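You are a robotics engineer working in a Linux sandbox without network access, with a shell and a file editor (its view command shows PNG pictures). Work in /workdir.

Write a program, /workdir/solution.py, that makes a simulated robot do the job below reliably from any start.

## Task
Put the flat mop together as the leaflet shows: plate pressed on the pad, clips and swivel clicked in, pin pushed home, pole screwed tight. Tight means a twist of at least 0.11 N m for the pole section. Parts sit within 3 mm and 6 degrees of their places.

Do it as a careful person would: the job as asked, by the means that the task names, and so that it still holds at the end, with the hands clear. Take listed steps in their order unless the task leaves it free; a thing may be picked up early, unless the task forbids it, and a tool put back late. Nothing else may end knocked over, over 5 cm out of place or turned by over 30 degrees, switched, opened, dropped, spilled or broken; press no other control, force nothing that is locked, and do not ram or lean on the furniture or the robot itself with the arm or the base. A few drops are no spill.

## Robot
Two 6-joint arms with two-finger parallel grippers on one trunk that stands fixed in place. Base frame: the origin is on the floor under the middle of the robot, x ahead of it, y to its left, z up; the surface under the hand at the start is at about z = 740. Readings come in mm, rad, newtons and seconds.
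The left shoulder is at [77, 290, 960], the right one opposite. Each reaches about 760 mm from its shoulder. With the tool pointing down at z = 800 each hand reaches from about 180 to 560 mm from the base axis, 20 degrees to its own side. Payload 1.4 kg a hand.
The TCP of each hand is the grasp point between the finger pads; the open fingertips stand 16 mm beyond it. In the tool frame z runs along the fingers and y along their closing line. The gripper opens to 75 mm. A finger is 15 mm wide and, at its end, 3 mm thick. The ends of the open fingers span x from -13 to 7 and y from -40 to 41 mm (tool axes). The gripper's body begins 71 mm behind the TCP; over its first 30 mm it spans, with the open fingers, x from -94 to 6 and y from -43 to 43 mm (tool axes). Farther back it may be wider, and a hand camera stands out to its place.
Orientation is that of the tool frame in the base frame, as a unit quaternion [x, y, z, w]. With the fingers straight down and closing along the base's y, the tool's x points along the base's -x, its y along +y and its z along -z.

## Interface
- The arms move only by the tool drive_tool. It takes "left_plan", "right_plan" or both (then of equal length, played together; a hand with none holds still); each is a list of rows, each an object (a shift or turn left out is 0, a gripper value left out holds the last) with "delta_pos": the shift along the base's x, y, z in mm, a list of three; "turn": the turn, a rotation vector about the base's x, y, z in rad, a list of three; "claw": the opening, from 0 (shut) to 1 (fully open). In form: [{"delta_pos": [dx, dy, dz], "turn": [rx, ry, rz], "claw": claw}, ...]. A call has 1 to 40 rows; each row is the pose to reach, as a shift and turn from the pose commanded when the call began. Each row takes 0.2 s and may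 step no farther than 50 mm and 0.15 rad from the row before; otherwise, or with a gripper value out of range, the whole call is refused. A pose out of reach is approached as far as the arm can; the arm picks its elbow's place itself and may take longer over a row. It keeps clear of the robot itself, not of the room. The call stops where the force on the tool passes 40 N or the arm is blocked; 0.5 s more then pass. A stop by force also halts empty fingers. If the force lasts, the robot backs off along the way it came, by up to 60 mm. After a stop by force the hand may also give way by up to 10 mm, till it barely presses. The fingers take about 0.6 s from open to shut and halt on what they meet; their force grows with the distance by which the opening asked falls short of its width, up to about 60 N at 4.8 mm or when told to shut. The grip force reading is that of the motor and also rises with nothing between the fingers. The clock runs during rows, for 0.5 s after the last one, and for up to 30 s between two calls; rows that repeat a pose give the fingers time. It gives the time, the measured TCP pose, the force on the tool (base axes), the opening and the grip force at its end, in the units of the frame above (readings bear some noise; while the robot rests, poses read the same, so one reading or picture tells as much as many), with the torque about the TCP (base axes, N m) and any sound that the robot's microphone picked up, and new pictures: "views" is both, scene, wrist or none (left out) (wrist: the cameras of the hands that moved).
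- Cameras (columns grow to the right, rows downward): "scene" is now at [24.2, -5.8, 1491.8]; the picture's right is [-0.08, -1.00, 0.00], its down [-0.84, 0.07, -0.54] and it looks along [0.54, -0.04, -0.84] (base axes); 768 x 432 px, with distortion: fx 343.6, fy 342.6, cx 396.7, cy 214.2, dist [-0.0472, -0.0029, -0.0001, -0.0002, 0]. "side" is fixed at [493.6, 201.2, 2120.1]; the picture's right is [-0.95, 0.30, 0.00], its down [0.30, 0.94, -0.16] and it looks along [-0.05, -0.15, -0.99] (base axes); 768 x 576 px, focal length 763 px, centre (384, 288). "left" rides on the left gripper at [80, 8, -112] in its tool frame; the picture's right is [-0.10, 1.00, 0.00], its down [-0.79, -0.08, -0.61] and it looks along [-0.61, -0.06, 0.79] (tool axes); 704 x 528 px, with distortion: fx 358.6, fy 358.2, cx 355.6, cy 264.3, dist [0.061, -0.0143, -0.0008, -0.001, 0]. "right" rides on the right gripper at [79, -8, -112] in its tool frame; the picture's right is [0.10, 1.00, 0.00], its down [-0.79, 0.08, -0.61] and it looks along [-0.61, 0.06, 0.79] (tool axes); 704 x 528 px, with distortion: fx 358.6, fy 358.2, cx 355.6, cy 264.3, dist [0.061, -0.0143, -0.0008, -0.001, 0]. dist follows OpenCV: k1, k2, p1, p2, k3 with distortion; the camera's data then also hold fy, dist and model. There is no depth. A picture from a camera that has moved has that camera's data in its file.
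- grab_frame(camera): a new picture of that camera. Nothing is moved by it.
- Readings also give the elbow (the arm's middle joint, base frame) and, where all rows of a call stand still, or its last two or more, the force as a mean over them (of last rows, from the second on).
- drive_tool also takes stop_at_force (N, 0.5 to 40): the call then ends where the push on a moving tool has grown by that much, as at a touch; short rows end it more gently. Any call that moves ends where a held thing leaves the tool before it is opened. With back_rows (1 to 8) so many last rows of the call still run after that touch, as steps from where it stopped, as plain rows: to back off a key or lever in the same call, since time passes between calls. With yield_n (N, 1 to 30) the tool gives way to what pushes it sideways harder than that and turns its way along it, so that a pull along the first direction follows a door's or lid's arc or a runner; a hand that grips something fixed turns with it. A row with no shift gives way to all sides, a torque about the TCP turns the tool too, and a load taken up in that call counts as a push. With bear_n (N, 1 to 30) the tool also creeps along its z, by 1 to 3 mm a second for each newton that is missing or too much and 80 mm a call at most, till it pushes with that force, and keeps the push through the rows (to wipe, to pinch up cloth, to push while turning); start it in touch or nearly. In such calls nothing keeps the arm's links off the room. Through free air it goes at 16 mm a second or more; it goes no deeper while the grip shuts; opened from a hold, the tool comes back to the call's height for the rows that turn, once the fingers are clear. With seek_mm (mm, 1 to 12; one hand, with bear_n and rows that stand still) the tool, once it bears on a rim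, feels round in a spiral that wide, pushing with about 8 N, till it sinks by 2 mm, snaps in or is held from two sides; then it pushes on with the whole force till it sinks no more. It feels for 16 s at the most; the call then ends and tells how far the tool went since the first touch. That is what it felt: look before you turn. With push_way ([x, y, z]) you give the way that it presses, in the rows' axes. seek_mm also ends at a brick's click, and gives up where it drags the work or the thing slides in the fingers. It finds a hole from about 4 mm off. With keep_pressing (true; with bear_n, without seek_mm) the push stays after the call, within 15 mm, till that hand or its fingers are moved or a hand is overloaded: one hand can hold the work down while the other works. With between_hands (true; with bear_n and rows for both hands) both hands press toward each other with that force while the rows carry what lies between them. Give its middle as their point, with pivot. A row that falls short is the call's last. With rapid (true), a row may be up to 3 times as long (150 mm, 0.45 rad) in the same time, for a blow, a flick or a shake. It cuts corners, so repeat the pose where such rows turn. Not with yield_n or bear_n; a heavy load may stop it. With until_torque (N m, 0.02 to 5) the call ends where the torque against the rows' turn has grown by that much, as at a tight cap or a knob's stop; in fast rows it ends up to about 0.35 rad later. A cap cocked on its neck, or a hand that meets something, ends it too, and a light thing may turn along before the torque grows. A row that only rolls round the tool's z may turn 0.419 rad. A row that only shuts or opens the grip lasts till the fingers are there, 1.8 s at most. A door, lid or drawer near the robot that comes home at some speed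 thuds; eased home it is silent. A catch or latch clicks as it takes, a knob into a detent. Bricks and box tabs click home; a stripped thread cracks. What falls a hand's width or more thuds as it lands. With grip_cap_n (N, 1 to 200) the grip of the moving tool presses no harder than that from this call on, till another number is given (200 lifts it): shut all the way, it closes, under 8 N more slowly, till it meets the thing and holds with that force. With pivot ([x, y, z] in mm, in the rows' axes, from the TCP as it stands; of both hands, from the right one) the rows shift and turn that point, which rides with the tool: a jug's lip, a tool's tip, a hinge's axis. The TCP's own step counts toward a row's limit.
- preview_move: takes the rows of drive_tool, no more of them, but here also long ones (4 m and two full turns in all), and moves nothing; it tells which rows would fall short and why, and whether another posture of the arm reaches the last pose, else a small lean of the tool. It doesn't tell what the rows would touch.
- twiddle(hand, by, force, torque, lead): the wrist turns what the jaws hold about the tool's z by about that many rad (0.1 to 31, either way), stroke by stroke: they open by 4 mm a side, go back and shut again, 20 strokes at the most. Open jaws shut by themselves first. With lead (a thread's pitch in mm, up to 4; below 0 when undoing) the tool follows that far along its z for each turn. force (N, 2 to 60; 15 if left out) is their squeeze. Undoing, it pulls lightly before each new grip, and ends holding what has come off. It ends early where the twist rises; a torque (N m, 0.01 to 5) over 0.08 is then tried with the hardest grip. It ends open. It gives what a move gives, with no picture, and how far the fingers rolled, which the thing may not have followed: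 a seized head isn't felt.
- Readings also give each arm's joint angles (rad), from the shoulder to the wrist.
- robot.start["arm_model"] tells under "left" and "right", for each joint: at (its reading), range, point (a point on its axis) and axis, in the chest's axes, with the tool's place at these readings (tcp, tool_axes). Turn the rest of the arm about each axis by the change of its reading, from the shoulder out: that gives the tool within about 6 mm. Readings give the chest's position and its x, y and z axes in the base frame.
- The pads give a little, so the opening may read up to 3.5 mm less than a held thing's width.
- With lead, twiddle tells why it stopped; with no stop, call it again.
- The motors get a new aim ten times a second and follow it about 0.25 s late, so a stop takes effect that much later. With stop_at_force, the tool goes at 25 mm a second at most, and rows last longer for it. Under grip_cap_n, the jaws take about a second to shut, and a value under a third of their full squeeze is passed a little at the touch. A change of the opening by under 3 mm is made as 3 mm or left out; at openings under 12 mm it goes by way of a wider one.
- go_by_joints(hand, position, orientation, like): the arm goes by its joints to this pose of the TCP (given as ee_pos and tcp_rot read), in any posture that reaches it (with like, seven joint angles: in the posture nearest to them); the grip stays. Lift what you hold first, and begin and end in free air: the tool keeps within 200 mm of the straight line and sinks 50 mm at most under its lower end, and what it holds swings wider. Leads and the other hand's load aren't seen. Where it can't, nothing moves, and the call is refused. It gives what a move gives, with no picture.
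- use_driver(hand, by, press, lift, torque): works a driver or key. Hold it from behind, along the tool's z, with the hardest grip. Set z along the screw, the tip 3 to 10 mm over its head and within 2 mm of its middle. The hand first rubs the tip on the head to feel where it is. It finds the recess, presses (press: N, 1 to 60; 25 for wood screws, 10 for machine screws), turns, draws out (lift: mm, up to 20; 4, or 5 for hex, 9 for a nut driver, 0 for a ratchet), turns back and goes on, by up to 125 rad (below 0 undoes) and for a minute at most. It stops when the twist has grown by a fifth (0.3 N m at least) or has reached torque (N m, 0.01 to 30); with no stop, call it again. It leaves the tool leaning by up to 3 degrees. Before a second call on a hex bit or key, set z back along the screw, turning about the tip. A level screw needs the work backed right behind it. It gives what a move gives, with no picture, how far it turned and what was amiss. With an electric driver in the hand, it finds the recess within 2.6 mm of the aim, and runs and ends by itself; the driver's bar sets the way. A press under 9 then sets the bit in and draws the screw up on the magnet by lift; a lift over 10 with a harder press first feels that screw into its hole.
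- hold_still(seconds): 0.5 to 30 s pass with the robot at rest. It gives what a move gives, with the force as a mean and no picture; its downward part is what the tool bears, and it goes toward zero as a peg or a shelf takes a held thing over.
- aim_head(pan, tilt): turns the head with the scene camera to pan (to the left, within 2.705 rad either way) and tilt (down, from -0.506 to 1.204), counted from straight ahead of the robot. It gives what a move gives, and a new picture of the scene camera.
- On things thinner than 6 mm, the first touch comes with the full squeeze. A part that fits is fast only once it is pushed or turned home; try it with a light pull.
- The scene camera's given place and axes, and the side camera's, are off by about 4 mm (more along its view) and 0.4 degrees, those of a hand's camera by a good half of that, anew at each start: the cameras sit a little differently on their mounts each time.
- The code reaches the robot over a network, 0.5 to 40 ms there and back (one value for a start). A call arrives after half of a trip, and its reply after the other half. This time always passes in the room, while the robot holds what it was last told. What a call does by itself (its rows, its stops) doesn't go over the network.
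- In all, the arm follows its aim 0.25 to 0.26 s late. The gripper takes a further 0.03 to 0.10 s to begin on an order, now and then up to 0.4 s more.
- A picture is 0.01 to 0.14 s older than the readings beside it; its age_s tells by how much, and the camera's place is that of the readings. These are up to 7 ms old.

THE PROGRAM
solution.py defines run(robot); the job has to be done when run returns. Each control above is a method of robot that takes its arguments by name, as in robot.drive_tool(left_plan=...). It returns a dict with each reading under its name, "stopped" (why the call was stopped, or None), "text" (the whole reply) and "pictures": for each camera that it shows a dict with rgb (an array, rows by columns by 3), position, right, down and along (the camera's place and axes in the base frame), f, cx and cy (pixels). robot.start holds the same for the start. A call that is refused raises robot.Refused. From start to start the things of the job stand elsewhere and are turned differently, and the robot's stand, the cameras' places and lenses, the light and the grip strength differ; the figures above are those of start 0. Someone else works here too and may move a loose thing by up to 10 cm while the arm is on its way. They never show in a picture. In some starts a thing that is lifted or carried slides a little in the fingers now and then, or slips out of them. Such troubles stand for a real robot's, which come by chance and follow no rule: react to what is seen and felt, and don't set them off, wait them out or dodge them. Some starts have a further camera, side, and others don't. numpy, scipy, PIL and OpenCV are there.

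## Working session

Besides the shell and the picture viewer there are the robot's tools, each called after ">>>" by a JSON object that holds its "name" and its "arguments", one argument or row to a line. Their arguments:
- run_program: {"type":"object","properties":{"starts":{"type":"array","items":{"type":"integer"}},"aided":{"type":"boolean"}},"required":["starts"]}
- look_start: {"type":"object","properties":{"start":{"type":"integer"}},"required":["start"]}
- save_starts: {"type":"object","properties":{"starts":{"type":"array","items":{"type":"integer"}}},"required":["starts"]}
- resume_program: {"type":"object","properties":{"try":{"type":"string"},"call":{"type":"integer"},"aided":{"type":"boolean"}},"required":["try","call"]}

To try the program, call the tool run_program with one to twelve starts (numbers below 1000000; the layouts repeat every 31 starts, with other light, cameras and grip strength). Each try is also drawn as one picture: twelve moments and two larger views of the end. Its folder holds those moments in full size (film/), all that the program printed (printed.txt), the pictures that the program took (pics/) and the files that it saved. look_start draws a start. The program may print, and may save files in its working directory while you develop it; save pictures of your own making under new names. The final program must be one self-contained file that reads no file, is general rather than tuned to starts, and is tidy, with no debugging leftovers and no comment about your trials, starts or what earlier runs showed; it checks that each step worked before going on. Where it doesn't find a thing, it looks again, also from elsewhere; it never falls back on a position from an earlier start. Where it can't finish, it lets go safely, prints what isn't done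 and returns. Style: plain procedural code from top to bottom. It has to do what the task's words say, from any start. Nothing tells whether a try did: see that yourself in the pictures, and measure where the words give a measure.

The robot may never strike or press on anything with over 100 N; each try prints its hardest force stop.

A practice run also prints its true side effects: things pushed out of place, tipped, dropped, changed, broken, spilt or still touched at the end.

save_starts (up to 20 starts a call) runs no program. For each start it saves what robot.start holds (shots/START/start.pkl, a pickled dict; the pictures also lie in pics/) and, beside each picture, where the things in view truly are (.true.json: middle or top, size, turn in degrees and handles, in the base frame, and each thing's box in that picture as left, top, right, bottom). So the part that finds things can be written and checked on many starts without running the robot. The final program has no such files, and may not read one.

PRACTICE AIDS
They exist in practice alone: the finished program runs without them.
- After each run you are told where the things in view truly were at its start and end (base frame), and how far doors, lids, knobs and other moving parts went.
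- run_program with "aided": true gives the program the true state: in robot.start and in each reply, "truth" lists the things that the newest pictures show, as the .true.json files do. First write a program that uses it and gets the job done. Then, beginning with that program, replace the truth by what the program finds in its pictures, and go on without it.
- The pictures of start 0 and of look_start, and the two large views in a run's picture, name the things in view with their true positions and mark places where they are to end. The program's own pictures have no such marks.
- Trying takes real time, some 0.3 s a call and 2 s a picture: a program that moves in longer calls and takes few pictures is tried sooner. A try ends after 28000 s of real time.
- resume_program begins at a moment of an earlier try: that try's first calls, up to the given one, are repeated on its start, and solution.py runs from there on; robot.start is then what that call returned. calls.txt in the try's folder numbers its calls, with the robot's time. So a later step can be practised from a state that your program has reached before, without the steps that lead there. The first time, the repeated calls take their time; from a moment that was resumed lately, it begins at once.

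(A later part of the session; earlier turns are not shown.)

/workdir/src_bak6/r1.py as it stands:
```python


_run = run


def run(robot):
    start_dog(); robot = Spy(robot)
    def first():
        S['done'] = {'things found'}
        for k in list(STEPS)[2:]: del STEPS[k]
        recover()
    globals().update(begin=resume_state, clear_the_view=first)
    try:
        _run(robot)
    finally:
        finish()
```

```bash
cd /workdir && cat src/j_steps.py
```

```text
# ---------------------------------------------------------------- putting a held part into its seat

FORK_SEAT = pose(None, (0, 0, 3.5))
SEATS = {"clip": [pose(None, (s * SLOT_AT, 0, PLATE_TOP - 7.3)) for s in (1, -1)], "fork": [FORK_SEAT],
         "socket": [shifted(FORK_SEAT, (HOLE_AT - 14) * UP)],
         "pin": [pose(spin(2, a)) @ pose(None, (0, -13, 3.5 + HOLE_AT)) for a in (0, math.pi)],
         "pole": [shifted(FORK_SEAT, (HOLE_AT + 70 - STUB) * UP)]}

# For each kind of part, in mm: how deep its seat is, how well it has to be lined up, how much may be left to go in the end,
# how far it may then be off the seat's line, and how far past the rim the pushes are aimed.
ENTRIES = {"clip": (8, 0.6, 5.5, 2.2, (9,)), "fork": (20.5, 0.6, 16.0, 2.2, (9, 22)), "socket": (26, 0.6, 3.0, 4.0, (9, 29, 34, 40)),
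           "pin": (32, 0.8, 35.0, 2.3, (6,)), "pole": (26, 1.2, 17.0, 14.0, (10, 20))}
GAP, HOVER = 4.5, 32.0


def lose_mop():
    S["upset"].add("plate")
    raise Trouble("the mop isn't where it was seen")


def watch(hand, point, name, toward, distance, slope, room=22):
    """Bring the other hand's camera to see a point where this hand works. Tells whether it could."""
    S["busy"] = {hand}
    for _ in range(2):
        q, _ = viewpoint(OTHER[hand], point, name, distance, slope=slope, room=room, toward=toward)
        if q is not None:
            travel(OTHER[hand], q, 75.0)
            S["busy"].add(OTHER[hand])
            return True
    park(OTHER[hand])
    return False


def dismiss(hand):
    """Send the hand that has looked on back to its side."""
    park(OTHER[hand])
    S["busy"].clear()


def onlooker_view(hand):
    """The other hand's view of the mop, or else the head's, brought into line with where the mop is thought to be."""
    view = dict(hand_view(OTHER[hand]) if OTHER[hand] in S["busy"] else head_view(), loose=belief(5, 1.2))
    fit([view], [body(mop_pieces(), S["at"]["plate"], belief(0.1, 0.01))], surroundings("plate", *S["seat"]), (24, 16, 10, 7, 5))
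    return view


def sight_seat(hand, seat, earlier=(), strict=True):
    """Measure the held part against the mop, with the other hand's camera too if that is near. Gives the part's goal."""
    views, name = [hand_view(hand), *earlier], S["load"][hand][0]
    if OTHER[hand] in S["busy"]:
        views.append(onlooker_view(hand))
    lying = body(mop_pieces(), S["at"]["plate"], belief((2.5, 2.5, 2), (0.4, 0.4, 0.7)))
    for again in (False, True):
        held, mop = fit([dict(view) for view in views], [held_body(hand), lying], surroundings(name, "plate", *S["seat"]), (14, 10, 7, 5, 3, 2, 2))
        if again or name == "pole" or not doubtful(held, S["at"][name], 0.45):
            break
        note_grip(hand, fit_load(hand, views)["T"])
    note('seat', name, round(held['score'], 2), round(mop['score'], 2), D(twist(inv(mop['T'] @ seat) @ held['T'], np.eye(4))), truly('plate', kind_of(name).replace('pole', 'section')))
    if strict and (mop["score"] < 0.3 or held["score"] < 0.25):
        raise Trouble(f"the {kind_of(name)} or the mop isn't where it should be")
    note_grip(hand, held["T"])
    if mop["score"] > 0.3:
        put("plate", mop["T"])
    return S["at"]["plate"] @ seat


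def short_of(name, goal):
    """How far a part still has to go into its seat, and how far it is off that line."""
    off, way = goal[:3, 3] - S["at"][name][:3, 3], way_in(name, goal)
    return off @ way, np.linalg.norm(off - (off @ way) * way)


def line_up(hand, target, gap, tolerance, bias):
    """Run up to a gap before a target, stroke after stroke, till the held part arrives in line. Gives the tool's pose and the bias."""
    name = S["load"][hand][0]
    T = tool_for(hand, shifted(target, -gap * way_in(name, target)))
    for k in range(10):
        lack = come_in(hand, T, way_in(name, target), 0, bias)
        note('stroke', k, (S['at'][name] - target)[:3, 3])
        if short_of(name, target)[1] < tolerance + 0.08 * k:
            break
        bias = bias + lack / min(k + (2.5 if bias.any() else 1.5), 3)
    return T, bias


def weave(hand, goal, force=3.5, sizes=((1.5, 3), (3, 6), (4.5, 9))):
    """Bear on what stops the held part and move it to and fro and round, wider and wider, till it sinks."""
    name, t = S["load"][hand][0], np.linspace(0, 2 * math.pi, 37)[:, None]
    way = way_in(name, goal)
    start = shifted(goal, -short_of(name, goal)[0] * way)
    across = goal[:3, 0] if name != "pin" else UP
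    for a, b in sizes:
        sway = start[:3, 3] + a * np.sin(2 * t) * across + b * np.sin(3 * t) * np.cross(across, way)
        q, ok = joints_for(hand, tool_for(hand, pose(spin(2, 0.07 * np.sin(t[:, 0]) * way[2]) @ start[:3, :3], sway)), 0.0)
        if not ok.all() or short_of(name, start)[0] < -3:
            break
        lead = give(hand, q[0], force * way) + 0.8 * FRICTION * np.sign(np.diff(q, axis=0))
        send({hand: (np.vstack([timed(hand, q[:1] + lead[0], 9.0), q[2:] + lead[1:]]), None)})
        note('weave', b, (S['at'][name] - goal)[:3, 3], S['force'][hand])


def insert(hand, seat, goal, aim=sight_seat):
    """Bring the held part into its seat without force: measure, line up before the rim, go on, and see that it went in."""
    name, bias = S["load"][hand][0], np.zeros(6)
    depth, tolerance, most_left, most_aside, pushes = ENTRIES[kind_of(name)]
    way, across = way_in(name, goal), tool(hand)[:3, 1]
    for number in range(10):
        come_in(hand, tool_for(hand, shifted(goal, -(depth + 10) * way)), way, 0, bias)
        check_grip(hand)
        if number == 1 and OTHER[hand] not in S["busy"]:
            watch(hand, goal[:3, 3] - depth * way, name, across * np.sign(across @ (0.5, SIDE[hand], 0)), (160, 220), (22, 40), 30)
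        target = shifted(aim(hand, seat), np.cross(way, S["rng"].normal(0, min(1.0, 0.3 * max(0, number - 1)), 3)))
        T, bias = line_up(hand, target, depth + GAP, tolerance, bias)
        for start, end in zip((-GAP, *pushes), pushes):
            come_in(hand, T, way, GAP + end, bias, GAP + start)
            note('went on', (S['at'][name] - target)[:3, 3])
            goal = sight_seat(hand, seat)
            if name not in ("pin", "pole") and short_of(name, goal)[0] > max(most_left, depth - end + 5.5):
                weave(hand, goal)
                goal = sight_seat(hand, seat)
            left, aside = short_of(name, goal)
            if not 1 < left < depth - 2.5:
                break
        note('insert', name, number, round(left, 1), round(aside, 1), S['force'][hand])
        if left < most_left and aside < most_aside:
            return goal
    raise Trouble(f"the {kind_of(name)} doesn't go into its place")


def bring(name, seats, short=0.0):
    """Fetch a part and carry it to before one of its seats, wherever the mop then lies. Gives the hand and the seat."""
    if name in S["upset"]:
        inspect(name)
    if name == "pole" or support_at(apply(S["at"][name], middle_of(name)), name) == TABLE:
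        lay_ready(ACROSS if kind_of(name) == "clip" else END_ON, 15 if name == "pole" else 4)
    seats, depth = [T for seat in seats for T in twins(name, seat)], ENTRIES[kind_of(name)][0] + POLE_SLIDE * (name == "pole")

    def goals():
        return [shifted(T, -short * way_in(name, T)) for T in S["at"]["plate"] @ seats]

    hand, goal = fetch(name, goals, depth + 30 - short)
    seat = seats[np.abs(np.array(goals()) - goal).sum((1, 2)).argmin()]
    for _ in range(3):
        goal = S["at"]["plate"] @ seat
        carry(hand, shifted(goal, -(depth + 20) * way_in(name, goal)))
        if name == "pole" and watch(hand, apply(goal, 35 * UP), name, SIDE[hand] * EY, (200, 260), (25, 45), 35):
            found = spot_plate(hand_view(OTHER[hand]))
        else:
            found = spot_plate(hand_view(hand))
        put(name, tool(hand) @ S["load"][hand][1])
        if found and np.linalg.norm((S["at"]["plate"] @ seat - goal)[:3, 3]) < 8:
            return hand, seat
    lose_mop()


def leave_in(hand, seat):
    """Let go of a part that now sits on the mop."""
    S["seat"][S["load"][hand][0]] = seat
    settle_mop(2, 0.5)
    let_go(hand)


def mop_views(name, point, distance, slope):
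    """Views of a point (in the plate's frame) from the resting mop's two ends, brought into line with the plate."""
    lines, views = [], []
    for side in (1, -1, 0):
        toward = side * S["at"]["plate"][:3, 0] + 0.4 * EX
        view = len(views) < 2 and close_view(name, apply(S["at"]["plate"], point), distance, slope, lines, toward)
        result = view and spot_plate(view)
        if result:
            views.append(dict(view, T=inv(result["T"]) @ view["T"]))
    if not views:
        lose_mop()
    return [dict(view, T=S["at"]["plate"] @ view["T"]) for view in views]


def look_in_seat(name, point):
    """Measure from two sides how a part sits on the mop. Gives its twist off its seat in the plate's axes, or None."""
    seat = S["seat"][name]
    views = [dict(view, loose=belief(1, 0.2)) for view in mop_views(name, apply(seat, point), (170, 230), (22, 45))]
    plate = S["at"]["plate"]
    bodies = [body([(form_of(name), np.eye(4))], plate @ seat, belief(5, 4)), body(mop_pieces(name), plate, belief(0.1, 0.02))]
    part = fit(views, bodies, surroundings("plate", *S["seat"]), (14, 10, 7, 5, 3, 2, 2))[0]
    note('in seat', name, len(views), round(part['score'], 2), round(part['count']), D(twist(inv(plate) @ part['T'], seat)), truly('plate', kind_of(name).replace('pole', 'section')))
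    return twist(inv(plate) @ part["T"], seat) if part["score"] > 0.35 else None


def unseat(name, steps):
    """A part has turned out not to be in its seat: it is a loose thing again, and these steps are to be done anew."""
    del S["seat"][name]
    S["upset"].add(name)
    S["done"] -= set(steps)
    raise Trouble(f"the {kind_of(name)} isn't in its place")


# ---------------------------------------------------------------- holding the mop down with shut fingertips

HOLD, BRACE, PULL = 30.0, 13.0, 12.0


def tips_on(R, points):
    """The tool's poses, turned like this, in which its shut fingertips touch a level top at these points."""
    return pose(R, points - R @ (1, 0, 15) + UP * (5.6 * np.abs(R[..., 2, :1]) + 2.8 * np.abs(R[..., 2, 1:2])))


def shows(hand, T, point):
    """Whether a hand's camera has a point in sight past its shut fingers, for an array of tool poses."""
    seen = (inv(T @ S["mount"][hand]) @ np.r_[point, 1])[:, :3]
    across, down = seen[:, 0] / np.maximum(seen[:, 2], 1), seen[:, 1] / np.maximum(seen[:, 2], 1)
    return (np.abs(across) < 0.75) & (np.abs(down) < 0.55) & ((down < -0.15) | (np.abs(across) > 0.25 + 0.3 * down))


def find_hold(hand, name, tips, worth, force, sweep, point):
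    """The best tool pose that bears on a part at one of these points and keeps clear of the other arm's commands, or None."""
    turns = S["rng"].uniform((-math.pi, 0.25, -math.pi), (math.pi, 0.95, math.pi), (len(tips), 3)).T
    R = spin(2, turns[0]) @ spin(1, turns[1]) @ spin(2, turns[2]) @ TOOL_DOWN
    T = tips_on(R, tips + np.einsum("nij,nj->ni", R, np.sign(R[:, 2]) * (5.6, 2.8, 0)) * (1, 1, 0))
    q, ok = joints_for(hand, T, 0.1)
    above, ok_above = joints_for(hand, shifted(T, 25 * UP), 0.05)
    T, q, above, worth = (a[ok & ok_above] for a in (T, q, above, worth))
    if not len(T):
        return None
    share = bearable(hand, q, force)
    leant = q + share[:, None] * (tip_slopes(hand, q) @ force) / STIFFNESS / 1000
    merit = share * worth + 2 * shows(hand, T, point) - 99 * ((leant < Q_LOW) | (leant > Q_HIGH)).any(1)
    for best in np.array_split(np.argsort(-merit), len(T) // 300 + 1):
        for postures, skip, least in ((q, (name,), 2), (q, ("plate",), 10), (above, (), 10), (q, (), -2)):
            best = best[clearance(hand, postures[best], 0.0, None, skip, TABLE - 5, True) > least] if len(best) else best
        for postures, theirs in itertools.product((leant, q, above), sweep):
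            best = best[arm_gaps(hand, *arm_balls(hand, postures[best], hand_balls(hand, 0.0)), theirs) > 10] if len(best) else best
        if len(best):
            note('hold', name, merit[best[0]], share[best[0]], apply(inv(S['at']['plate']) @ T[best[0]], 15 * UP), np.degrees(q[best[0]]).round())
            return T[best[0]]
    return None


def plate_hold(hand, sweep, point, force):
    """A hold on the plate's top, as near to its middle as may be."""
    tips = S["rng"].uniform((-105, -28, PLATE_TOP), (105, 28, PLATE_TOP), (60000, 3))
    tips = tips[np.abs(tips[:, 0]) > 35]
    return find_hold(hand, "plate", apply(S["at"]["plate"], tips), HOLD * (1 - np.abs(tips[:, 0]) / 175), force, sweep, point)


def pad_hold(hand, sweep):
    """A hold on the pad's border where it shows beside the plate, near the plate's middle."""
    points = S["rng"].uniform((-130, 53, PAD_TOP), (130, 54.5, PAD_TOP), (160000, 3))
    tips = apply(S["seat"]["pad"], points * (1, -1, 1) ** np.arange(len(points))[:, None])
    room = np.abs(tips[:, 1]) - 47.5
    worth = HOLD * (1 - np.abs(tips[:, 0]) / 175) + 1.5 * np.minimum(room, 9)
    some = np.flatnonzero((room > 4.5) & (np.abs(tips[:, 0]) < 90))[:40000]
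    return find_hold(hand, "pad", apply(S["at"]["plate"], tips[some]), worth[some], -HOLD * UP, sweep, S["at"]["plate"][:3, 3])


def hold_down(hand, T):
    """Set the shut fingers on the mop at a hold. Gives the pose in which they touch it."""
    if T is None:
        raise Trouble("no room to hold the mop down")
    S["busy"].update(HANDS)
    set_grip(hand, 0.0)
    travel(hand, posture(hand, shifted(T, 25 * UP)))
    bias, plate = come_in(hand, shifted(T, 6 * UP), -UP), S["at"]["plate"]
    seen = fit([hand_view(hand)], [body(mop_pieces(), plate, belief(2, 0.4))], surroundings("plate", *S["seat"]))[0]
    note('holder sees', round(seen['score'], 2), round(seen['count']), D(twist(seen['T'] @ inv(plate) @ T, T)))
    come_in(hand, seen["T"] @ inv(plate) @ T if seen["score"] > 0.5 and seen["count"] > 40 else T, -UP, 5.0, bias / 1.5)
    rest = tool(hand)
    press((hand, rest, -10 * UP))
    return rest


def lift_off(hand, rest):
    press((hand, rest, 0 * UP), ramp=6)
    get_clear(hand, [35 * UP, 20 * UP])


# ---------------------------------------------------------------- the steps of the leaflet


def prepare():
    """Find the table and the things on it, and learn the arms' errors."""
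    for pan in (0.0, 0.5, -0.5):
        call("aim_head", pan=pan, tilt=1.0)
        view = head_view()
        if not pan:
            find_table(view)
        matches = survey(view, [name for name in THINGS if name not in S["at"]])
        note('survey', {name: round(m, 2) for name, m in matches.items()})
        if "plate" in S["at"]:
            break
    else:
        hunt("plate")
    if pan:
        call("aim_head", pan=0.0, tilt=1.0)
    plate_may_have_moved(2.0, 0.5)
    for hand in HANDS:
        calibrate(hand)
    for name in PARTS:
        if name not in S["at"]:
            hunt(name)


def clear_off(name, room):
< truncated lines 304-553 >
...me, ())


def socket_sits():
    off = look_in_seat("socket", 45 * UP)
    return off is not None and np.linalg.norm(off[:3] + np.cross(off[3:], 55 * UP)) < 5.5 and np.linalg.norm(off[3:5]) < 0.15


def check_socket():
    if not socket_sits():
        unseat("socket", ("socket set in the fork",))


def set_socket():
    """Stand the socket in the fork, unless it has slipped into it already."""
    before = S["at"]["socket"]
    if "socket" in S["upset"] and np.linalg.norm((before - S["at"]["plate"])[:2, 3]) < 60:
        S["seat"]["socket"] = SEATS["socket"][0]
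        put("plate", S["at"]["plate"])
        if socket_sits():
            return S["upset"].discard("socket")
        del S["seat"]["socket"]
        put("socket", before)
    hand, seat = bring("socket", SEATS["socket"])
    insert(hand, seat, S["at"]["plate"] @ seat)
    dismiss(hand)
    leave_in(hand, seat)
    check_socket()


def refit_load(hand, views, angles, slides):
    """Fit a held part that may have turned between the fingers and slid along its own axis. Tells how well it is met."""
    name, tips, fits = S["load"][hand][0], apply(tool(hand), 7 * UP), []
    for angle, slid in itertools.product(angles, slides):
        T = turned(shifted(S["at"][name], -slid * S["at"][name][:3, 2]), math.radians(angle) * tool(hand)[:3, 1], tips)
        prior = about(tips - T[:3, 3], belief((1.5, 1.5, 1.5 + 0.2 * max(slides)), 5, T[:3, :3]))
        result = fit([dict(view) for view in views], [body([(form_of(name), np.eye(4))], T, prior)], surroundings(name),
                     (20, 14, 10, 7, 5, 3, 2, 2))[0]
        fits.append(dict(result, merit=result["evidence"] - result["count"] * (0.003 * abs(angle) + 0.0015 * slid)))
    best = max(fits, key=lambda result: result["merit"])
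    note('refit', name, len(views), round(best['score'], 2), round(best['count']), D(twist(best['T'], S['at'][name])), truly('section', 'pin'))
    if best["score"] > 0.4:
        note_grip(hand, best["T"])
    return best["score"]


def sight_pin(hand, seat):
    """Measure the held pin against the mop, with the other hand's camera from the side."""
    goal = sight_seat(hand, seat)
    across = S["at"]["plate"][:3, 0]
    if watch(hand, apply(S["at"]["pin"], 20 * EY), "pin", across * np.sign(across @ (0.5, SIDE[hand], 0)), (150, 210), (15, 40), 30):
        refit_load(hand, [hand_view(hand), dict(onlooker_view(hand), loose=belief(1.5, 0.4))], range(-12, 13, 6), (0,))
        goal = sight_seat(hand, seat)
    return goal


def pin_seat():
    """The pin's seat on the side where it sticks, and how far it is from home."""
    seat = min(SEATS["pin"], key=lambda T: np.linalg.norm((T - S["seat"]["pin"])[:3, 3]))
    return seat, -(inv(seat) @ S["seat"]["pin"])[1, 3]


def measure_pin():
    off = look_in_seat("pin", -12 * EY)
    if off is None or np.linalg.norm(np.cross(off[:3], EY)) > 6:
        unseat("pin", ())
    S["seat"]["pin"] = shifted(S["seat"]["pin"], off[1] * EY)
    put("plate", S["at"]["plate"])
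    return pin_seat()[1]


def grasp_in_seat(name, opening):
    """Take hold of a part that sticks in the mop. Gives the hand."""
    costs = goal_costs(name, [S["at"][name]], 10)
    hand = min(HANDS, key=lambda hand: costs[hand][0].min())
    local = S["seat"][name] @ GRASPS[name]["T"][costs[hand][0].argmin()]
    if not np.isfinite(costs[hand][0].min()) or not approach(hand, "plate", local, opening):
        raise Trouble(f"the {name} can't be taken where it sticks")
    set_grip(hand, 0.0)
    return hand


def lean_on_pin(hand, seat, rest, force, ramp):
    """Push the held pin while the other hand bears down and against it. Tells whether it is worth pushing harder."""
    goal = S["at"]["plate"] @ seat
    way = goal[:3, 1]
    pressed = press((hand, tool_for(hand, shifted(goal, -short_of("pin", goal)[0] * way)), force * way),
                    (OTHER[hand], rest, -min(HOLD, 10 + 1.5 * force) * UP - min(BRACE, 0.7 * force) * way), ramp=ramp)
    left, aside = short_of("pin", sight_seat(hand, seat, strict=False))
    note('press', force, S['force'][hand], S['force'][OTHER[hand]])
    return pressed and left > 15 and aside < 4


def push_pin(hand, seat):
    """Put the held pin into its hole and push it about halfway in. Gives the pose of the hand that holds the mop meanwhile."""
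    goal = sight_pin(hand, seat)
    way = goal[:3, 1]
    sweep = [leaning(hand, tool_for(hand, shifted(goal, -left * way)), force * way) for left, force in ((60, 0), (30, 0), (14, 0), (22, 20))]
    rest = hold_down(OTHER[hand], plate_hold(OTHER[hand], sweep, goal[:3, 3] - 5 * way, -HOLD * UP - BRACE * way))
    for number in range(4):
        if short_of("pin", goal)[0] > 31 or number:
            goal = insert(hand, seat, goal)
        if number:
            lean_on_pin(hand, seat, rest, 7, 8)
            weave(hand, goal, 7.0, ((2, 2), (3.5, 3.5)))
        for force in range(7 if number else 5, 25, 2):
            if not lean_on_pin(hand, seat, rest, force, 4):
                break
        lean_on_pin(hand, seat, rest, 1, 8)
        goal = S["at"]["plate"] @ seat
        if short_of("pin", goal)[0] < 28.5:
            break
    return rest


def start_pin():
    """Get the pin so far in that the fingers can span its head and the fork. Once it sticks it is left there, come what may."""
    if "pin" in S["seat"]:
        hand, seat = grasp_in_seat("pin", 38.0), pin_seat()[0]
        del S["seat"]["pin"]
        S["load"][hand], S["width"][hand] = ("pin", inv(tool(hand)) @ S["at"]["pin"]), 16
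    else:
        hand, seat = bring("pin", SEATS["pin"], 12)
    try:
        rest = push_pin(hand, seat)
    finally:
        left, aside = short_of("pin", S["at"]["plate"] @ seat)
        if left < 28.5 and aside < 6:
            S["seat"]["pin"], S["load"][hand] = seat @ pose(None, (0, -left, 0)), None
    if S["load"][hand]:
        slide(hand, shifted(tool(hand), -15 * S["at"]["pin"][:3, 1]), free=False)
        raise Trouble("the pin doesn't go in")
    let_go(hand)
    lift_off(OTHER[hand], rest)
    settle_mop(2, 0.5)
    dismiss(hand)


def squeeze_pose(seat, left):
    """A hand and a tool pose (in the plate's frame) whose fingers close on the pin's head and the fork's far cheek.

    For the last part of the way they keep beside the hole, where the pin's tip comes out.
    """
    way, choices = (S["at"]["plate"] @ seat)[:3, 1], []
    for hand, slant, flip in itertools.product(HANDS, np.radians(np.r_[-56:-15:4, 16:57:4]), (0, math.pi)):
        R = spin(1, slant) @ spin(2, flip) @ TOOL_DOWN
        local = pose(seat[:3, :3] @ R, apply(seat, (0, (5 - left) / 2, 0) - R @ (1, 0, 21.3 if left < 18 else 11)))
        T = S["at"]["plate"] @ local
        q, ok = joints_for(hand, np.array([T, shifted(T, -STANDOFF * T[:3, 2]), shifted(T, left / 2 * way)]), 0.05)
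        if ok.all() and min(clearance(hand, q[:2], min(75, 58 + left), alone=True).min(),
                            clearance(hand, q[2], 47.0, skip=("pin", "fork"), alone=True)[0]) > 0.5:
            margin = np.minimum(q[0] - Q_LOW, Q_HIGH - q[0])
            choices.append((2 * np.exp(-margin / 0.15).sum() + 4 * abs(abs(slant) - 0.65) + 0.5 * S["rng"].random(), hand, local))
    if not choices:
        lay_ready(END_ON, 1)
        raise Trouble("no room to push the pin home")
    return min(choices, key=lambda choice: choice[0])[1:]


def squeeze_pin():
    """Push the pin on by closing the fingers on its head and the fork. Gives how wide they then stand."""
    seat, left = pin_seat()
    hand, local = squeeze_pose(seat, left)
    if not approach(hand, "plate", local, min(75, 58 + left)):
        lose_mop()
    for cap in (14, 22, 30, 42):
        set_grip(hand, 0.0, grip_cap_n=cap)
        note('cap', cap, S['opening'][hand], S['sounds'])
    width = S["opening"][hand]
    if width > 44:
        S["seat"]["pin"] = shifted(S["seat"]["pin"], seat[:3, 1] * (left - max(0, width - 46.8)))
    set_grip(hand, min(75, max(62, width + 12)), grip_cap_n=200)
    slide(hand, shifted(tool(hand), -STANDOFF * tool(hand)[:3, 2]))
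    settle_mop(6, 1)
    return width


def push_pin_home():
    width = 75.0
    for _ in range(7):
        left = measure_pin() if "pin" in S["seat"] else np.inf
        if left < 3 and 44 < width < 47.8:
            return
        if left > 24:
            start_pin()
        else:
            width = squeeze_pin()
    raise Trouble("the pin isn't home")


def sight_pole(hand, seat):
    """Measure the pole's end against the socket, with the other hand's camera from two sides."""
    for turn, least in ((0.0, 0.5), (0.5, 0.45), (-0.5, 0.4)):
        goal, views = S["at"]["plate"] @ seat, []
        gap = short_of("pole", goal)[0]
        for side, toward in enumerate((spin(2, turn) @ EY * SIDE[hand], spin(2, turn) @ EX)):
            if watch(hand, apply(goal, (17 + gap / 2) * UP), "pole", toward, (115 + gap, 165 + gap), (20, 35), 35) or (side and not views):
                views.append(dict(onlooker_view(hand), loose=belief(1.5, 0.4)))
        if refit_load(hand, views, range(-16, 17, 4), (0, 17, 34, 51)) > least:
            return sight_seat(hand, seat, [dict(view, loose=belief(5, 1.2)) for view in views[:len(views) - (OTHER[hand] in S["busy"])]])
    raise Trouble("the pole doesn't sit well in the fingers")


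def start_pole():
    """Stand the pole in the socket, on its thread; the hand keeps hold of it."""
    hand, seat = bring("pole", SEATS["pole"])
    goal = insert(hand, seat, sight_pole(hand, seat), sight_pole)
    S["seat"]["pole"], S["load"][hand], S["screwing"] = shifted(seat, short_of("pole", goal)[0] * UP), None, hand
    dismiss(hand)


def arc(hand, T, point, angle):
    """The postures in which the tool goes round a point by an angle, as far as it can."""
    q, ok = joints_for(hand, orbit(T, point, np.linspace(0, angle, math.ceil(abs(angle) / 0.06) + 1)), 0.06)
    return q[:np.cumprod(ok).sum()]


def swing(hand, path, force):
    rows = led(hand, path) + [give(hand, q, force) for q in path]
    send({hand: (np.vstack([timed(hand, rows[:1], 20.0), rows[1:], rows[-1]]), None)}, force.any())


def mop_from_above(T):
    """Where the head's camera has the mop, starting from a pose."""
    return fit([head_view()], [body(mop_pieces("pole"), T, belief((8, 8, 3), (0.5, 0.5, 5)))], surroundings("plate", *S["seat"]), (5, 5, 5, 4, 3, 2, 2))[0]["T"]


def grasp_pole():
    """Take hold of the pole where it stands in the socket. Gives the hand."""
    inspect("plate")
    costs = goal_costs("pole", [S["at"]["pole"]], 10)
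    hand = min(HANDS, key=lambda hand: costs[hand][0].min())
    if not np.isfinite(costs[hand][0].min()) or not approach(hand, "pole", GRASPS["pole"]["T"][costs[hand][0].argmin()], 52.0):
        raise Trouble("the pole can't be taken where it stands")
    set_grip(hand, 0.0)
    return hand


def screw_pole():
    """Turn the pole stroke by stroke, a little at a time, till the twist rises or the mop turns along."""
    hand = S.pop("screwing", None) or grasp_pole()
    T, point = tool(hand), apply(S["at"]["plate"], SEATS["pole"][0][:3, 3])
    T = shifted(T, (point - apply(T, 7 * UP)) * (1, 1, 0))
    seen, twists = mop_from_above(S["at"]["plate"]), [0.0, 0.0]
    for stroke in range(16):
        path = arc(hand, T, point, 2.3)
        if len(path) < 10:
            raise Trouble("no room to turn the pole")
        for k in range(1, len(path), 3):
            swing(hand, path[k:k + 3], -3 * UP)
            twists.append(S["torque"][hand][2])
            note('turn', stroke, k, twists[-1], S['force'][hand], round(tool(hand)[2, 3], 1), S['sounds'][-1:])
            tight = np.mean(twists[-3:]) > TIGHT
            if tight:
                break
        press((hand, tool(hand), 0 * UP))
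        set_grip(hand, 52.0)
        now = mop_from_above(seen)
        moved, seen = twist(now, seen) * (1, 1, 0, 0, 0, 1), now
        note('stroke', stroke, D(moved), truly('section', 'socket', 'plate'))
        put("plate", nudged(S["at"]["plate"], moved))
        if tight or moved[5] < -0.1:
            break
        T, point = shifted(T, moved[:3]), point + moved[:3]
        swing(hand, arc(hand, T, point, 2.3)[::-2], 0 * UP)
        come_in(hand, T, T[:3, 2])
        set_grip(hand, 0.0)
        if not 16 < S["opening"][hand] < 31:
            raise Trouble("the fingers have missed the pole")
    else:
        raise Trouble("the pole doesn't get tight")
    get_clear(hand, [rise * UP - back * tool(hand)[:3, 2] for back in (60, 42) for rise in (0, 25, -25, 50)])
    S["seat"]["pole"] = shifted(S["seat"]["pole"], UP * (SEATS["pole"][0] - S["seat"]["pole"])[2, 3])
    settle_mop(5, 2)
    if check_pole() > 2.5:
        raise Trouble("the pole isn't screwed home")


def check_pole():
    """See that the pole stands in the socket. Gives how far it is from home."""
    off = look_in_seat("pole", 35 * UP)
    if off is None:
        unseat("pole", ("pole stood in the socket",))
    S["seat"]["pole"] = shifted(S["seat"]["pole"], off[2] * UP)
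    put("plate", S["at"]["plate"])
    return (S["seat"]["pole"] - SEATS["pole"][0])[2, 3]


TIGHT = 0.16
STEPS = {"things found": prepare, "plate pressed on the pad": lay_plate, "first clip clicked in": lambda: click_in("clip1"),
         "second clip clicked in": lambda: click_in("clip2"), "fork clicked in": lambda: click_in("fork"),
         "socket set in the fork": set_socket, "pin pushed home": push_pin_home, "pole stood in the socket": start_pole,
         "pole screwed tight": screw_pole}


def withdraw():
    """Get both hands out of the work, with nothing left in them, and park them."""
    S["busy"].clear()
    S.pop("screwing", None)
    for hand in sorted(HANDS, key=lambda hand: S["load"][hand] is not None):
        back_off(hand)
    for hand in HANDS:
        park(hand)


def recover():
    withdraw()
    if "things found" in S["done"]:
        look_round(0.35)
    if S["seat"] and "plate" in S["upset"]:
        inspect("plate")
    if "socket" in S["seat"] and "pin" not in S["seat"]:
        check_socket()
    if "pole" in S["seat"]:
        check_pole()


def run(robot):
    begin(robot)
    clear_the_view()
    failures, troubled = dict.fromkeys(STEPS, 0), False
    for _ in range(50):
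        step = next((step for step in STEPS if step not in S["done"]), None)
        if step is None or failures[step] >= 8:
            break
        try:
            if troubled:
                recover()
            troubled = False
            note('STEP', step)
            STEPS[step]()
            S["done"].add(step)
            S["busy"].clear()
        except Trouble as trouble:
            note('TROUBLE', trouble)
            failures[step] += 1
            troubled = True
    try:
        withdraw()
    except Trouble as trouble:
        print("The hands could not be taken clear:", trouble)
    missing = [step for step in STEPS if step not in S["done"]]
    print("Not done: " + ", ".join(missing) if missing else "The mop is put together.")
```

```bash
cd /workdir && sed -n 303,555p src/j_steps.py
```

```text
def clear_off(name, room):
    """Move the small parts aside that lie on the plate or the pad or right beside it."""
    for part in SMALL_PARTS:
        points = apply(inv(S["at"][name]), apply(S["at"][part], form_of(part)["core"]))
        if (np.abs(points[:, :2]) < np.add(corners_of(name).max(0)[:2], room)).all(1).any():
            move_aside(part)


def pad_views(hand, pad):
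    """Views of the held plate over the pad, from both sides of the end that the other hand can get at."""
    end, views = pad[:3, 0] * np.sign(pad[1, 0] * SIDE[OTHER[hand]]), []
    for side in (-0.8, 0.8):
        if watch(hand, pad[:3, 3] + 125 * end + 15 * UP, "plate", side * EX - end, (220, 300), (35, 55), 30) or (side > 0 and not views):
            views.append(dict(onlooker_view(hand), loose=belief(4, 0.6)))
    return views


def fit_pad(hand, views, lying):
    """Fit the held plate and the pad that lies under it."""
    pad = body([(FORMS["pad"], np.eye(4))], lying, belief((4, 4, 1.5), (0.3, 0.3, 1.5)))
    plate, pad = fit([dict(view) for view in views], [held_body(hand), pad], surroundings("plate", "pad"), (16, 12, 9, 7, 5, 3, 2, 2))
    note('pad', len(views), round(plate['score'], 2), round(pad['score'], 2), round(pad['count']), D(twist(plate['T'], nearest_twin('plate', shifted(pad['T'], 9 * UP), plate['T']))), truly('pad', 'plate'))
    return plate, pad


def sight_pad(hand, views):
    """Measure the held plate against the pad under it. Gives the plate's goal."""
    plate, pad = fit_pad(hand, views, S["at"]["pad"])
    if plate["score"] < 0.35 or pad["score"] < 0.3:
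        raise Trouble("the plate or the pad isn't where it should be")
    note_grip(hand, plate["T"])
    put("pad", pad["T"])
    return nearest_twin("plate", shifted(pad["T"], PAD_TOP * UP), plate["T"])


def pad_hangs_on(hand, views, lying):
    """Tell whether the pad has come up with the plate or still lies where it did."""
    if fit_pad(hand, views, lying)[1]["score"] > 0.4:
        return False
    bodies = [held_body(hand), body([(FRINGE, np.eye(4))], S["at"]["pad"], belief((4, 4, 1), (0.5, 0.5, 1.5)))]
    fringe = fit([dict(view) for view in views], bodies, surroundings("plate", "pad"), (14, 10, 7, 7, 7))[1]
    note('hangs', round(fringe['score'], 2), round(fringe['count']), D(twist(fringe['T'], S['at']['pad'])))
    if fringe["score"] < 0.15:
        unseat("pad", ())
    return True


def land_plate(hand, goal, onlooker):
    """Line the plate up over the pad, as a camera that has stood still sees it, and bring it down till it just touches."""
    bias, still = np.zeros(6), onlooker.get("hand") == OTHER[hand] and OTHER[hand] in S["busy"]
    for gap in (9.0, GAP, GAP, GAP, GAP, GAP):
        T, bias = line_up(hand, goal, gap, 0.55 if gap == GAP else 1.2, bias)
        check_grip(hand)
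        prior = belief((3, 3, 0.5), (0.15, 0.15, 0.3))
        seen = still and fit_one(dict(hand_view(OTHER[hand]), T=onlooker["T"]), FORMS["plate"], S["at"]["plate"], prior, surroundings("plate"))
        note('landing', gap, seen and (round(seen['score'], 2), D(twist(seen['T'], S['at']['plate'])), D(twist(seen['T'], goal))), truly('pad', 'plate'))
        if seen and seen["score"] > 0.6:
            note_grip(hand, seen["T"])
        elif doubtful(fit_load(hand, [hand_view(hand)]), S["at"]["plate"], 0.3):
            check_load(hand)
        left, aside = short_of("plate", goal)
        if gap == GAP and aside < 0.9 and left < GAP + 2:
            break
    come_in(hand, T, -UP, left + 1, bias, 0)
    note('went on', left, (S['at']['plate'] - goal)[:3, 3])


def press_plate(hand, force, helped):
    """Press the held plate on the pad, if need be with the other hand's fingertips as well, and lift it again."""
    T, S["seat"]["pad"] = tool(hand), pose(None, -PAD_TOP * UP)
    hold = plate_hold(OTHER[hand], [leaning(hand, T, -f * UP) for f in (0, force)], T[:3, 3], -HOLD * UP) if helped else None
    if hold is None:
        press((hand, T, -force * UP), ramp=6)
    else:
        press((hand, T, -10 * UP), ramp=6)
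        rest = hold_down(OTHER[hand], hold)
        press((hand, T, -force * UP), (OTHER[hand], rest, -HOLD * UP), ramp=6)
        lift_off(OTHER[hand], rest)
        dismiss(hand)
    press((hand, T, 0 * UP), ramp=8)
    slide(hand, shifted(T, 20 * UP), free=False)


def stick_pad(hand, goal):
    """Set the held plate on the pad and press it, till the pad comes up with it."""
    carry(hand, shifted(goal, HOVER * UP))
    for number, force in enumerate((28, 32, 36, 36, None)):
        come_in(hand, tool_for(hand, shifted(goal, HOVER * UP)), -UP)
        check_load(hand)
        views = pad_views(hand, goal)
        views.insert(0, hand_view(hand))
        if "pad" in S["seat"]:
            if pad_hangs_on(hand, views, shifted(goal, -PAD_TOP * UP)):
                return dismiss(hand)
            del S["seat"]["pad"]
            put("pad", shifted(goal, -PAD_TOP * UP))
        if force:
            goal = sight_pad(hand, views)
            land_plate(hand, goal, views[-1])
            press_plate(hand, force, number > 0)
    raise Trouble("the pad doesn't stick to the plate")


def measure_pad():
    """Measure by its fringe how the pad lies under the resting plate. Tells whether it lies as it should."""
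    views = mop_views("pad", S["seat"]["pad"][:3, 3] / 2, (280, 330), (62, 88))
    plate = S["at"]["plate"]
    T, prior = plate @ level(S["seat"]["pad"], -PAD_TOP), belief((8, 8, 0.2), (0.05, 0.05, 3), plate[:3, :3])
    starts = [T] + [nudged(T, d) for d in S["rng"].multivariate_normal(np.zeros(6), np.linalg.inv(prior), 8)]
    fits = [fit(views, [body([(FRINGE, np.eye(4))], T, prior, start)], surroundings("pad"), (20, 14, 10, 7, 7, 7))[0] for start in starts]
    best = max(fits, key=lambda result: result["count"])
    S["seat"]["pad"] = nearest_twin("pad", inv(plate) @ best["T"], np.eye(4))
    put("plate", plate)
    note('fringe', len(views), round(best['score'], 2), round(best['count']), D(twist(S['seat']['pad'], np.eye(4))), truly('pad', 'plate'))
    if best["score"] < 0.15:
        unseat("pad", ())
    return np.linalg.norm(S["seat"]["pad"][:2, 3]) < 2.7 and abs(heading(S["seat"]["pad"])) < 0.07


def plate_goals():
    return twins("plate", shifted(level(S["at"]["pad"], TABLE), PAD_TOP * UP))


def take_plate():
    """Pick the plate up; if it has fallen on the pad, the pad may come along. Gives the hand and the plate's goal."""
    if "pad" not in S["seat"]:
        clear_off("plate", 8)
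        clear_off("pad", 12)
    if "plate" in S["upset"]:
        inspect("plate")
    if plate_height() == TABLE and not glance("pad"):
        inspect("plate")
        if S["at"]["plate"][2, 3] > TABLE + 5:
            put("pad", S["at"]["plate"] @ pose(None, -PAD_TOP * UP))
        else:
            inspect("pad")
    if plate_height() > TABLE:
        S["seat"].setdefault("pad", inv(S["at"]["plate"]) @ S["at"]["pad"])
        measure_pad()
        if not plate_lies_flat():
            lay_ready(ACROSS, 4)
    return fetch("plate", plate_goals)


def pull_sweep(hand, T):
    """The commands that a hand may get while it pulls the plate up by its side, at this tool pose."""
    twists = [np.cross(side * S["at"]["plate"][:3, 1], PULL * UP) for side in (-0.055, 0.055)]
    return [posture(hand, T), posture(hand, shifted(T, 25 * UP))] + [leaning(hand, T, PULL * UP, twist_) for twist_ in twists]


def peel_plate():
    """Pull the plate off the pad, which the other hand holds down. Gives the hand and the plate's goal."""
    grasps, here, onward = GRASPS["plate"], pick_costs("plate")[0], goal_costs("plate", plate_goals(), STANDOFF)
    costs = [(cost + S["rng"].random(), hand, k) for hand in HANDS for k, cost in enumerate(here[hand] + onward[hand][0])
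             if np.isfinite(cost) and grasps["width"][k] < 45]
    for _, hand, grasp in sorted(costs)[:8]:
        if pad_hold(OTHER[hand], pull_sweep(hand, S["at"]["plate"] @ grasps["T"][grasp])) is not None:
            break
    else:
        lay_ready(END_ON, 1)
        raise Trouble("no room to pull the plate off the pad")
    if not take_hold(hand, "plate", grasp):
        lose_mop()
    check_load(hand)
    T, plate = tool(hand), S["at"]["plate"]
    goal = nearest_twin("plate", plate_goals()[0], plate)
    rest = hold_down(OTHER[hand], pad_hold(OTHER[hand], pull_sweep(hand, T)))
    arm = apply(inv(plate) @ rest, 15 * UP)[1] * plate[:3, 1] / 1000
    for force in range(0, 25, 3):
        press((hand, T, force * UP, np.cross(arm, force * UP)), (OTHER[hand], rest, -min(HOLD, 10 + 1.5 * force) * UP))
        note('pull', force, S['force'][hand], S['force'][OTHER[hand]], D(twist(tool(hand), T)), S['sounds'][-2:], truly('pad', 'plate'))
        if tool(hand)[2, 3] > T[2, 3] + 7:
            break
    press((hand, shifted(T, np.clip(tool(hand)[2, 3] - T[2, 3], 0, 20) * UP), 0 * UP), ramp=8)
    lift_off(OTHER[hand], rest)
    dismiss(hand)
    return hand, goal


def lay_plate():
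    """Press the plate on the pad and lay the two down; if they are then askew, pull them apart and do it again."""
    hand, goal = take_plate()
    for _ in range(4):
        stick_pad(hand, goal)
        lay_ready(ACROSS, 4)
        if measure_pad():
            return
        hand, goal = peel_plate()
    raise Trouble("the plate doesn't sit right on the pad")


def bench_cost(places, bench):
    """How awkward it is for the next steps to have the mop lie at these places."""
    turn = wrap(np.arctan2(places[:, 1, 0], places[:, 0, 0]) - heading(bench), math.pi)
    return (np.linalg.norm((places[:, :2, 3] - bench[:2, 3]) / (50, 55), axis=1) ** 2 + (turn / (0.13 if bench is END_ON else 0.3)) ** 2
            + 0.6 * mop_room_cost(places, ("plate", "pad")))


def lay_ready(bench, slack):
    """Set the mop down as near to a pose as there is room for, unless it lies well enough."""
    places = np.array([pose(spin(2, a + half) @ bench[:3, :3], bench[:3, 3] + (x, y, 0)) for x in range(-45, 136, 15)
                       for y in range(-140, 101, 20) for a in (-0.3, -0.15, 0, 0.15, 0.3, 0.6) for half in (0, math.pi)])
    for _ in range(3):
        cost, hand = bench_cost(places, bench), holder_of("plate")
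        if hand is None:
            inspect("plate")
            well = plate_lies_flat() and bench_cost(S["at"]["plate"][None], bench)[0] <= cost.min() + slack
            if well or not any(wanted.any() for wanted in pick_costs("plate")[1].values()):
                return
            hand, _ = fetch("plate", lambda: twins("plate", places[cost.argmin()]))
        cost += 0.2 * np.abs(wrap(np.arctan2(places[:, 1, 0], places[:, 0, 0]) - heading(S["at"]["plate"])))
        T = tool_for(hand, places)
        for poses in (T, shifted(T, 25 * UP), shifted(T, -STANDOFF * T[:, :3, 2])):
            cost[~joints_for(hand, poses, 0.07)[1]] = np.inf
        note('bench', places[cost.argmin()][:3, 3], np.degrees(heading(places[cost.argmin()])), cost.min())
        set_down(hand, places[cost.argmin()] if np.isfinite(cost.min()) else level(S["at"]["plate"], plate_height()))


def clicked():
    heard = re.findall("snap|click|pop", " ".join(S["sounds"]))
    return bool(heard) and heard[-1] != "pop"


def push_till_click(hand):
    """Push down harder and harder, and at last rocking, till there is a click. Tells whether there was."""
    T = tool(hand)
    for force, rock in ((6, 0), (11, 0), (15, 0), (19, 0), (24, 0), (29, 0), (29, 0.2), (29, -0.2), (34, 0)):
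        if not clicked():
            press((hand, T, -force * UP, rock * T[:3, 1]))
            note('press', force, S['force'][hand], S['sounds'])
    press((hand, T, -2 * UP), ramp=6)
    return clicked()


def click_in(name):
    """Push a clip or the fork into its seat till it clicks. A clip that won't is pressed on its top with the fingertips."""
    taken = [seat[:3, 3] for seat in S["seat"].values()]
    hand, seat = bring(name, [T for T in SEATS[kind_of(name)] if all(np.linalg.norm(T[:3, 3] - p) > 1 for p in taken)])
    S["sounds"].clear()
    insert(hand, seat, S["at"]["plate"] @ seat)
    dismiss(hand)
    if not push_till_click(hand) and name == "fork":
        raise Trouble("the fork doesn't click")
    leave_in(hand, seat)
    if not clicked() and name != "fork":
        set_grip(hand, 0.0)
        come_in(hand, tips_on(tool(hand)[:3, :3], apply(S["at"][name], 23 * UP)), -UP, 4.0)
        push_till_click(hand)
        slide(hand, shifted(tool(hand), 35 * UP), free=False)
    if not clicked():
        unseat(name, ())
```

```bash
cd /workdir && cat src/i_handle.py; cat src/r1.py; cat res.py
```

```text
# ---------------------------------------------------------------- taking, carrying and setting down


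def about(offset, prior):
    """A belief about a point at this offset from a thing's origin, as a belief about the thing."""
    lever = np.eye(6)
    lever[:3, 3:] = -skew(offset)
    return lever.T @ prior @ lever


def grip_prior(hand, name):
    """How surely a held thing sits where it is thought to: it turns about the fingertips."""
    return about((apply(tool(hand), 7 * UP) - S["at"][name][:3, 3]) * (name != "plate"),
                 belief((1.5, 0.7, 1.5), (3, 3, 3) if name in ("socket", "pole") else (1.2, 3, 1.2), tool(hand)[:3, :3]))


def held_body(hand):
    name = S["load"][hand][0]
    return body(mop_pieces() if name == "plate" else [(form_of(name), np.eye(4))], S["at"][name], grip_prior(hand, name))


def note_grip(hand, T):
    S["load"][hand] = (S["load"][hand][0], inv(tool(hand)) @ T)
    put(S["load"][hand][0], T)


def holds(hand):
    return -5 < S["opening"][hand] - S["width"][hand] < 2.5


def check_grip(hand):
    if not holds(hand):
        raise Trouble(f"the {hand} hand doesn't hold the {kind_of(S['load'][hand][0])}")


def fit_load(hand, views):
    """Fit a held part; if it doesn't sit as it did, also from where it may have slid or turned to."""
    name, held = S["load"][hand][0], held_body(hand)
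    others = surroundings(name, *(S["seat"] if name == "plate" else ()))
    result = fit([dict(view) for view in views], [held], others, (14, 10, 7, 5, 3, 2, 2))[0]
    if doubtful(result, held["T"], 0.55):
        starts = [shifted(held["T"], -slid * UP) for slid in (-6, 5, 10, 16)]
        starts += [nudged(held["T"], d) for d in S["rng"].multivariate_normal(np.zeros(6), 8 * np.linalg.inv(held["prior"]), 8)]
        for start in starts:
            again = fit([dict(view) for view in views], [dict(held, prior=held["prior"] / 16, start=start)], others, (20, 14, 10, 7, 5, 3, 2, 2))[0]
            result = again if again["evidence"] > result["evidence"] + 0.1 * again["count"] + 1 else result
    note('load', name, round(result['score'], 2), round(result['count']), D(twist(inv(tool(hand)) @ result['T'], S['load'][hand][1])))
    return result


def doubtful(result, expected, least):
    d = twist(result["T"], expected)
    return result["score"] < least or np.linalg.norm(d[:3]) > 3 or np.linalg.norm(d[3:]) > 0.05


def check_load(hand):
    """See how a part sits in the fingers. Of the pole, the hand's own camera sees only the bare tube."""
    check_grip(hand)
    name = S["load"][hand][0]
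    if name != "pole" and not behind_shelf(hand, tool(hand)[None], S["at"][name][:3, 3])[0]:
        result = fit_load(hand, [hand_view(hand)])
        if result["score"] < 0.3:
            raise Trouble(f"the {kind_of(name)} doesn't sit well in the fingers")
        note_grip(hand, result["T"])


def approach(hand, name, G, opening):
    """Bring the open fingers to a pose on a thing, looking at it on the way. Tells whether it lay as it had seemed to."""
    T, bias = S["at"][name] @ G, np.zeros(6)
    travel(hand, posture(hand, shifted(T, -STANDOFF * T[:3, 2])), opening)
    for standoff in (0.0,) if name == "pole" else (16.0, 0.0):
        hidden = behind_shelf(hand, tool(hand)[None], S["at"][name][:3, 3])[0]
        result = {"T": S["at"][name]} if hidden else spot(hand_view(hand), name)
        d = twist(result["T"] @ G, T) if result else np.full(6, np.inf)
        if np.linalg.norm(d[:3]) > 14 or np.linalg.norm(d[3:]) > 0.2:
            S["seen"].discard(name)
            if kind_of(name) in RESTS and name not in S["seat"]:
                S["upset"].add(name)
            slide(hand, shifted(T, -STANDOFF * T[:3, 2]))
            return False
        put(name, result["T"])
        T = result["T"] @ G
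        lowest = apply(T, [(x, y * (opening - SPARE) / 2, 15) for x in (-4.6, 6.6) for y in (-1, 1)])[:, 2].min()
        T = shifted(T, UP * max(0, floor_under(name, result["T"]) + 2.5 - lowest))
        bias += come_in(hand, shifted(T, -standoff * T[:3, 2]), T[:3, 2], 0, bias) / (1.3 if standoff else 2.0)
    if miss(hand, T) > 2.0:
        come_in(hand, T, T[:3, 2], 0, bias)
    note('at grasp', D(twist(tool(hand), T)))
    return True


def take_hold(hand, name, grasp):
    """Take hold of a part. Tells whether it lay as it had seemed to."""
    G, width = (GRASPS[kind_of(name)][key][grasp] for key in ("T", "width"))
    if not approach(hand, name, G, open_for(width)):
        return False
    set_grip(hand, 0.0)
    held = inv(tool(hand)) @ S["at"][name]
    held[1, 3] -= (held @ G)[1, 3]
    S["load"][hand], S["width"][hand] = (name, held), width
    S["seen"].discard(name)
    check_grip(hand)
    return True


def take(hand, name, grasp):
    """Pick a part up. Tells whether it lay as it had seemed to."""
    if not take_hold(hand, name, grasp):
        return False
    slide(hand, shifted(tool(hand), UP * (36 + POLE_SLIDE if name == "pole" else 22)), free=False)
    check_load(hand)
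    return True


def tool_for(hand, place):
    return place @ inv(S["load"][hand][1])


def carry(hand, place):
    """Bring the held part to a place in the air, and see whether it still sits in the fingers as it did."""
    for _ in range(2):
        travel(hand, posture(hand, tool_for(hand, place)))
        check_load(hand)
        if miss(hand, tool_for(hand, place)) < 10:
            break


def let_go(hand):
    """Open the fingers without dragging the part and back the hand off."""
    load, S["load"][hand] = S["load"][hand], None
    if load and load[0] == "plate":
        settle_mop(5, 2)
    set_grip(hand, min(75.0, S["opening"][hand] + 18))
    get_clear(hand, [-STANDOFF * tool(hand)[:3, 2], -25 * tool(hand)[:3, 2], 30 * UP])


def set_down(hand, place):
    name = S["load"][hand][0]
    carry(hand, shifted(place, 22 * UP))
    come_in(hand, tool_for(hand, place), -UP, 3.0)
    note('set down', name, D(twist(S['at'][name], place)))
    let_go(hand)
    put(name, resting(name, place[:3, :3], apply(S["at"][name], middle_of(name))) if name != "plate" else S["at"][name])
    S["seen"].add(name)
    T, result = S["at"][name], spot(hand_view(hand), name)
    if not result or (name != "plate" and np.linalg.norm(twist(result["T"], T) * (1, 1, 1, 60, 60, 20)) > 14):
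        S["upset"].add(name)
        S["seen"].discard(name)


def fetch(name, goals, depth=STANDOFF):
    """Take a part so that it can go to one of its goals, setting it down to take it anew if need be."""
    for _ in range(8):
        if name not in S["seen"]:
            inspect(name)
        hand, grasp, place, last = plan(name, goals(), depth)
        note('plan', name, hand, 'final' if last else 'relay', GRASPS[kind_of(name)]['width'][grasp], 'tilts', np.degrees([tool_tilts(name, S['at'][name])[grasp], tool_tilts(name, place)[grasp]]), place[:3, 3])
        if take(hand, name, grasp):
            if last:
                return hand, place
            set_down(hand, place)
    raise Trouble(f"no good grasp on the {kind_of(name)}")


def move_aside(name):
    inspect(name)
    here, good = pick_costs(name)
    cost, hand, grasp, place = cheapest(here, by_relay(name, {}, [np.eye(3)], good))
    if not np.isfinite(cost):
        cost, hand, grasp, place = cheapest(here, by_relay(name, {}, rests_of(name), good))
    if not np.isfinite(cost) or not take(hand, name, grasp):
        raise Trouble(f"the {kind_of(name)} can't be moved aside")
    set_down(hand, place)


def put_away(hand):
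    """Lay down what a hand holds at a free place: the pole on its side, other things turned as they are."""
    name, T = S["load"][hand][0], S["at"][S["load"][hand][0]]
    R = T[:3, :3]
    if name == "pole":
        up = unit(np.cross(T[:3, 2], tool(hand)[:3, 1]))
        R = frame(-up * np.sign(up @ tool(hand)[:3, 2]), T[:3, 2]).T @ R
    if name == "plate":
        places = plate_places(heading(T) + np.array([-0.3, 0, 0.3]), lambda points: np.linalg.norm(points - T[:3, 3], axis=1) / 100)[0]
    else:
        places = [resting(name, spin(2, a) @ R, point) for point, _ in free_spots(name) for a in sorted(np.arange(-3, 3.2, 0.4), key=abs)]
    for place in places:
        q, ok = joints_for(hand, tool_for(hand, shifted(place, np.outer((2, 30), UP))), 0.1)
        if (ok.all() and clearance(hand, q, open_for(S["width"][hand]), skip=(name,), alone=True).min() > 0
                and clearance(hand, q, 0.0, S["load"][hand], floor=TABLE - 30, alone=True).min() > 8
                and table_margin(apply(place, corners_of(name))).min() > (40 if name == "pole" else 0)):
            travel(hand, q[1])
            break
    else:
        place = resting(name, T[:3, :3], apply(T, middle_of(name)))
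    if straight(hand, tool(hand), tool_for(hand, place), 4.0) is not None:
        slide(hand, tool_for(hand, place), 4.0, free=False)
    let_go(hand)


def get_clear(hand, shifts):
    """Make the first of these shifts that the arm can make."""
    for shift in shifts:
        if straight(hand, tool(hand), shifted(tool(hand), shift), 10.0) is not None:
            return slide(hand, shifted(tool(hand), shift), free=False)


def back_off(hand):
    """Get a hand out of the work after a trouble; what it has lost or can't use is left to be found anew."""
    if parked(hand):
        return
    press((hand, tool(hand), 0 * UP), ramp=8)
    inward = unit((arm_base(hand) - tool(hand)[:3, 3]) * (1, 1, 0))
    if S["load"][hand]:
        name = S["load"][hand][0]
        S["upset"].add(name)
        if holds(hand):
            get_clear(hand, [32 * UP, 20 * UP, 28 * UP + 15 * inward, 28 * UP - 15 * inward])
            put_away(hand)
        S["load"][hand] = None
        if name == "plate":
            settle_mop(30, 10)
        else:
            put(name, resting(name, rest_like(name, S["at"][name]), apply(S["at"][name], middle_of(name))))
    set_grip(hand, min(75.0, S["opening"][hand] + 18 * (S["opening"][hand] > 3)), grip_cap_n=200)
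    get_clear(hand, [40 * unit(way) for way in (-tool(hand)[:3, 2], UP, UP + inward, UP - inward, inward, -inward)])


_run = run


def run(robot):
    start_dog(); robot = Spy(robot)
    def first():
        for k in list(STEPS)[5:]: del STEPS[k]
        recover()
    globals().update(begin=resume_state, clear_the_view=first)
    try:
        _run(robot)
    finally:
        finish()
import sys,pickle,glob,base64,zlib,subprocess
run,start,call,main=sys.argv[1:5]
L=pickle.load(open(glob.glob(f'/workdir/runs/{int(run):03d}_start{start}')[0]+'/log.pkl','rb'))
off=L[0].get('offset',0)
st=L[int(call)-off+1]['S']
subprocess.run(['./b.sh',main])
s=open('solution.py').read()
open('solution.py','w').write(s+f'\nSTATE = {base64.b64encode(zlib.compress(pickle.dumps(st)))!r}\nOFFSET = {call}\n')
```

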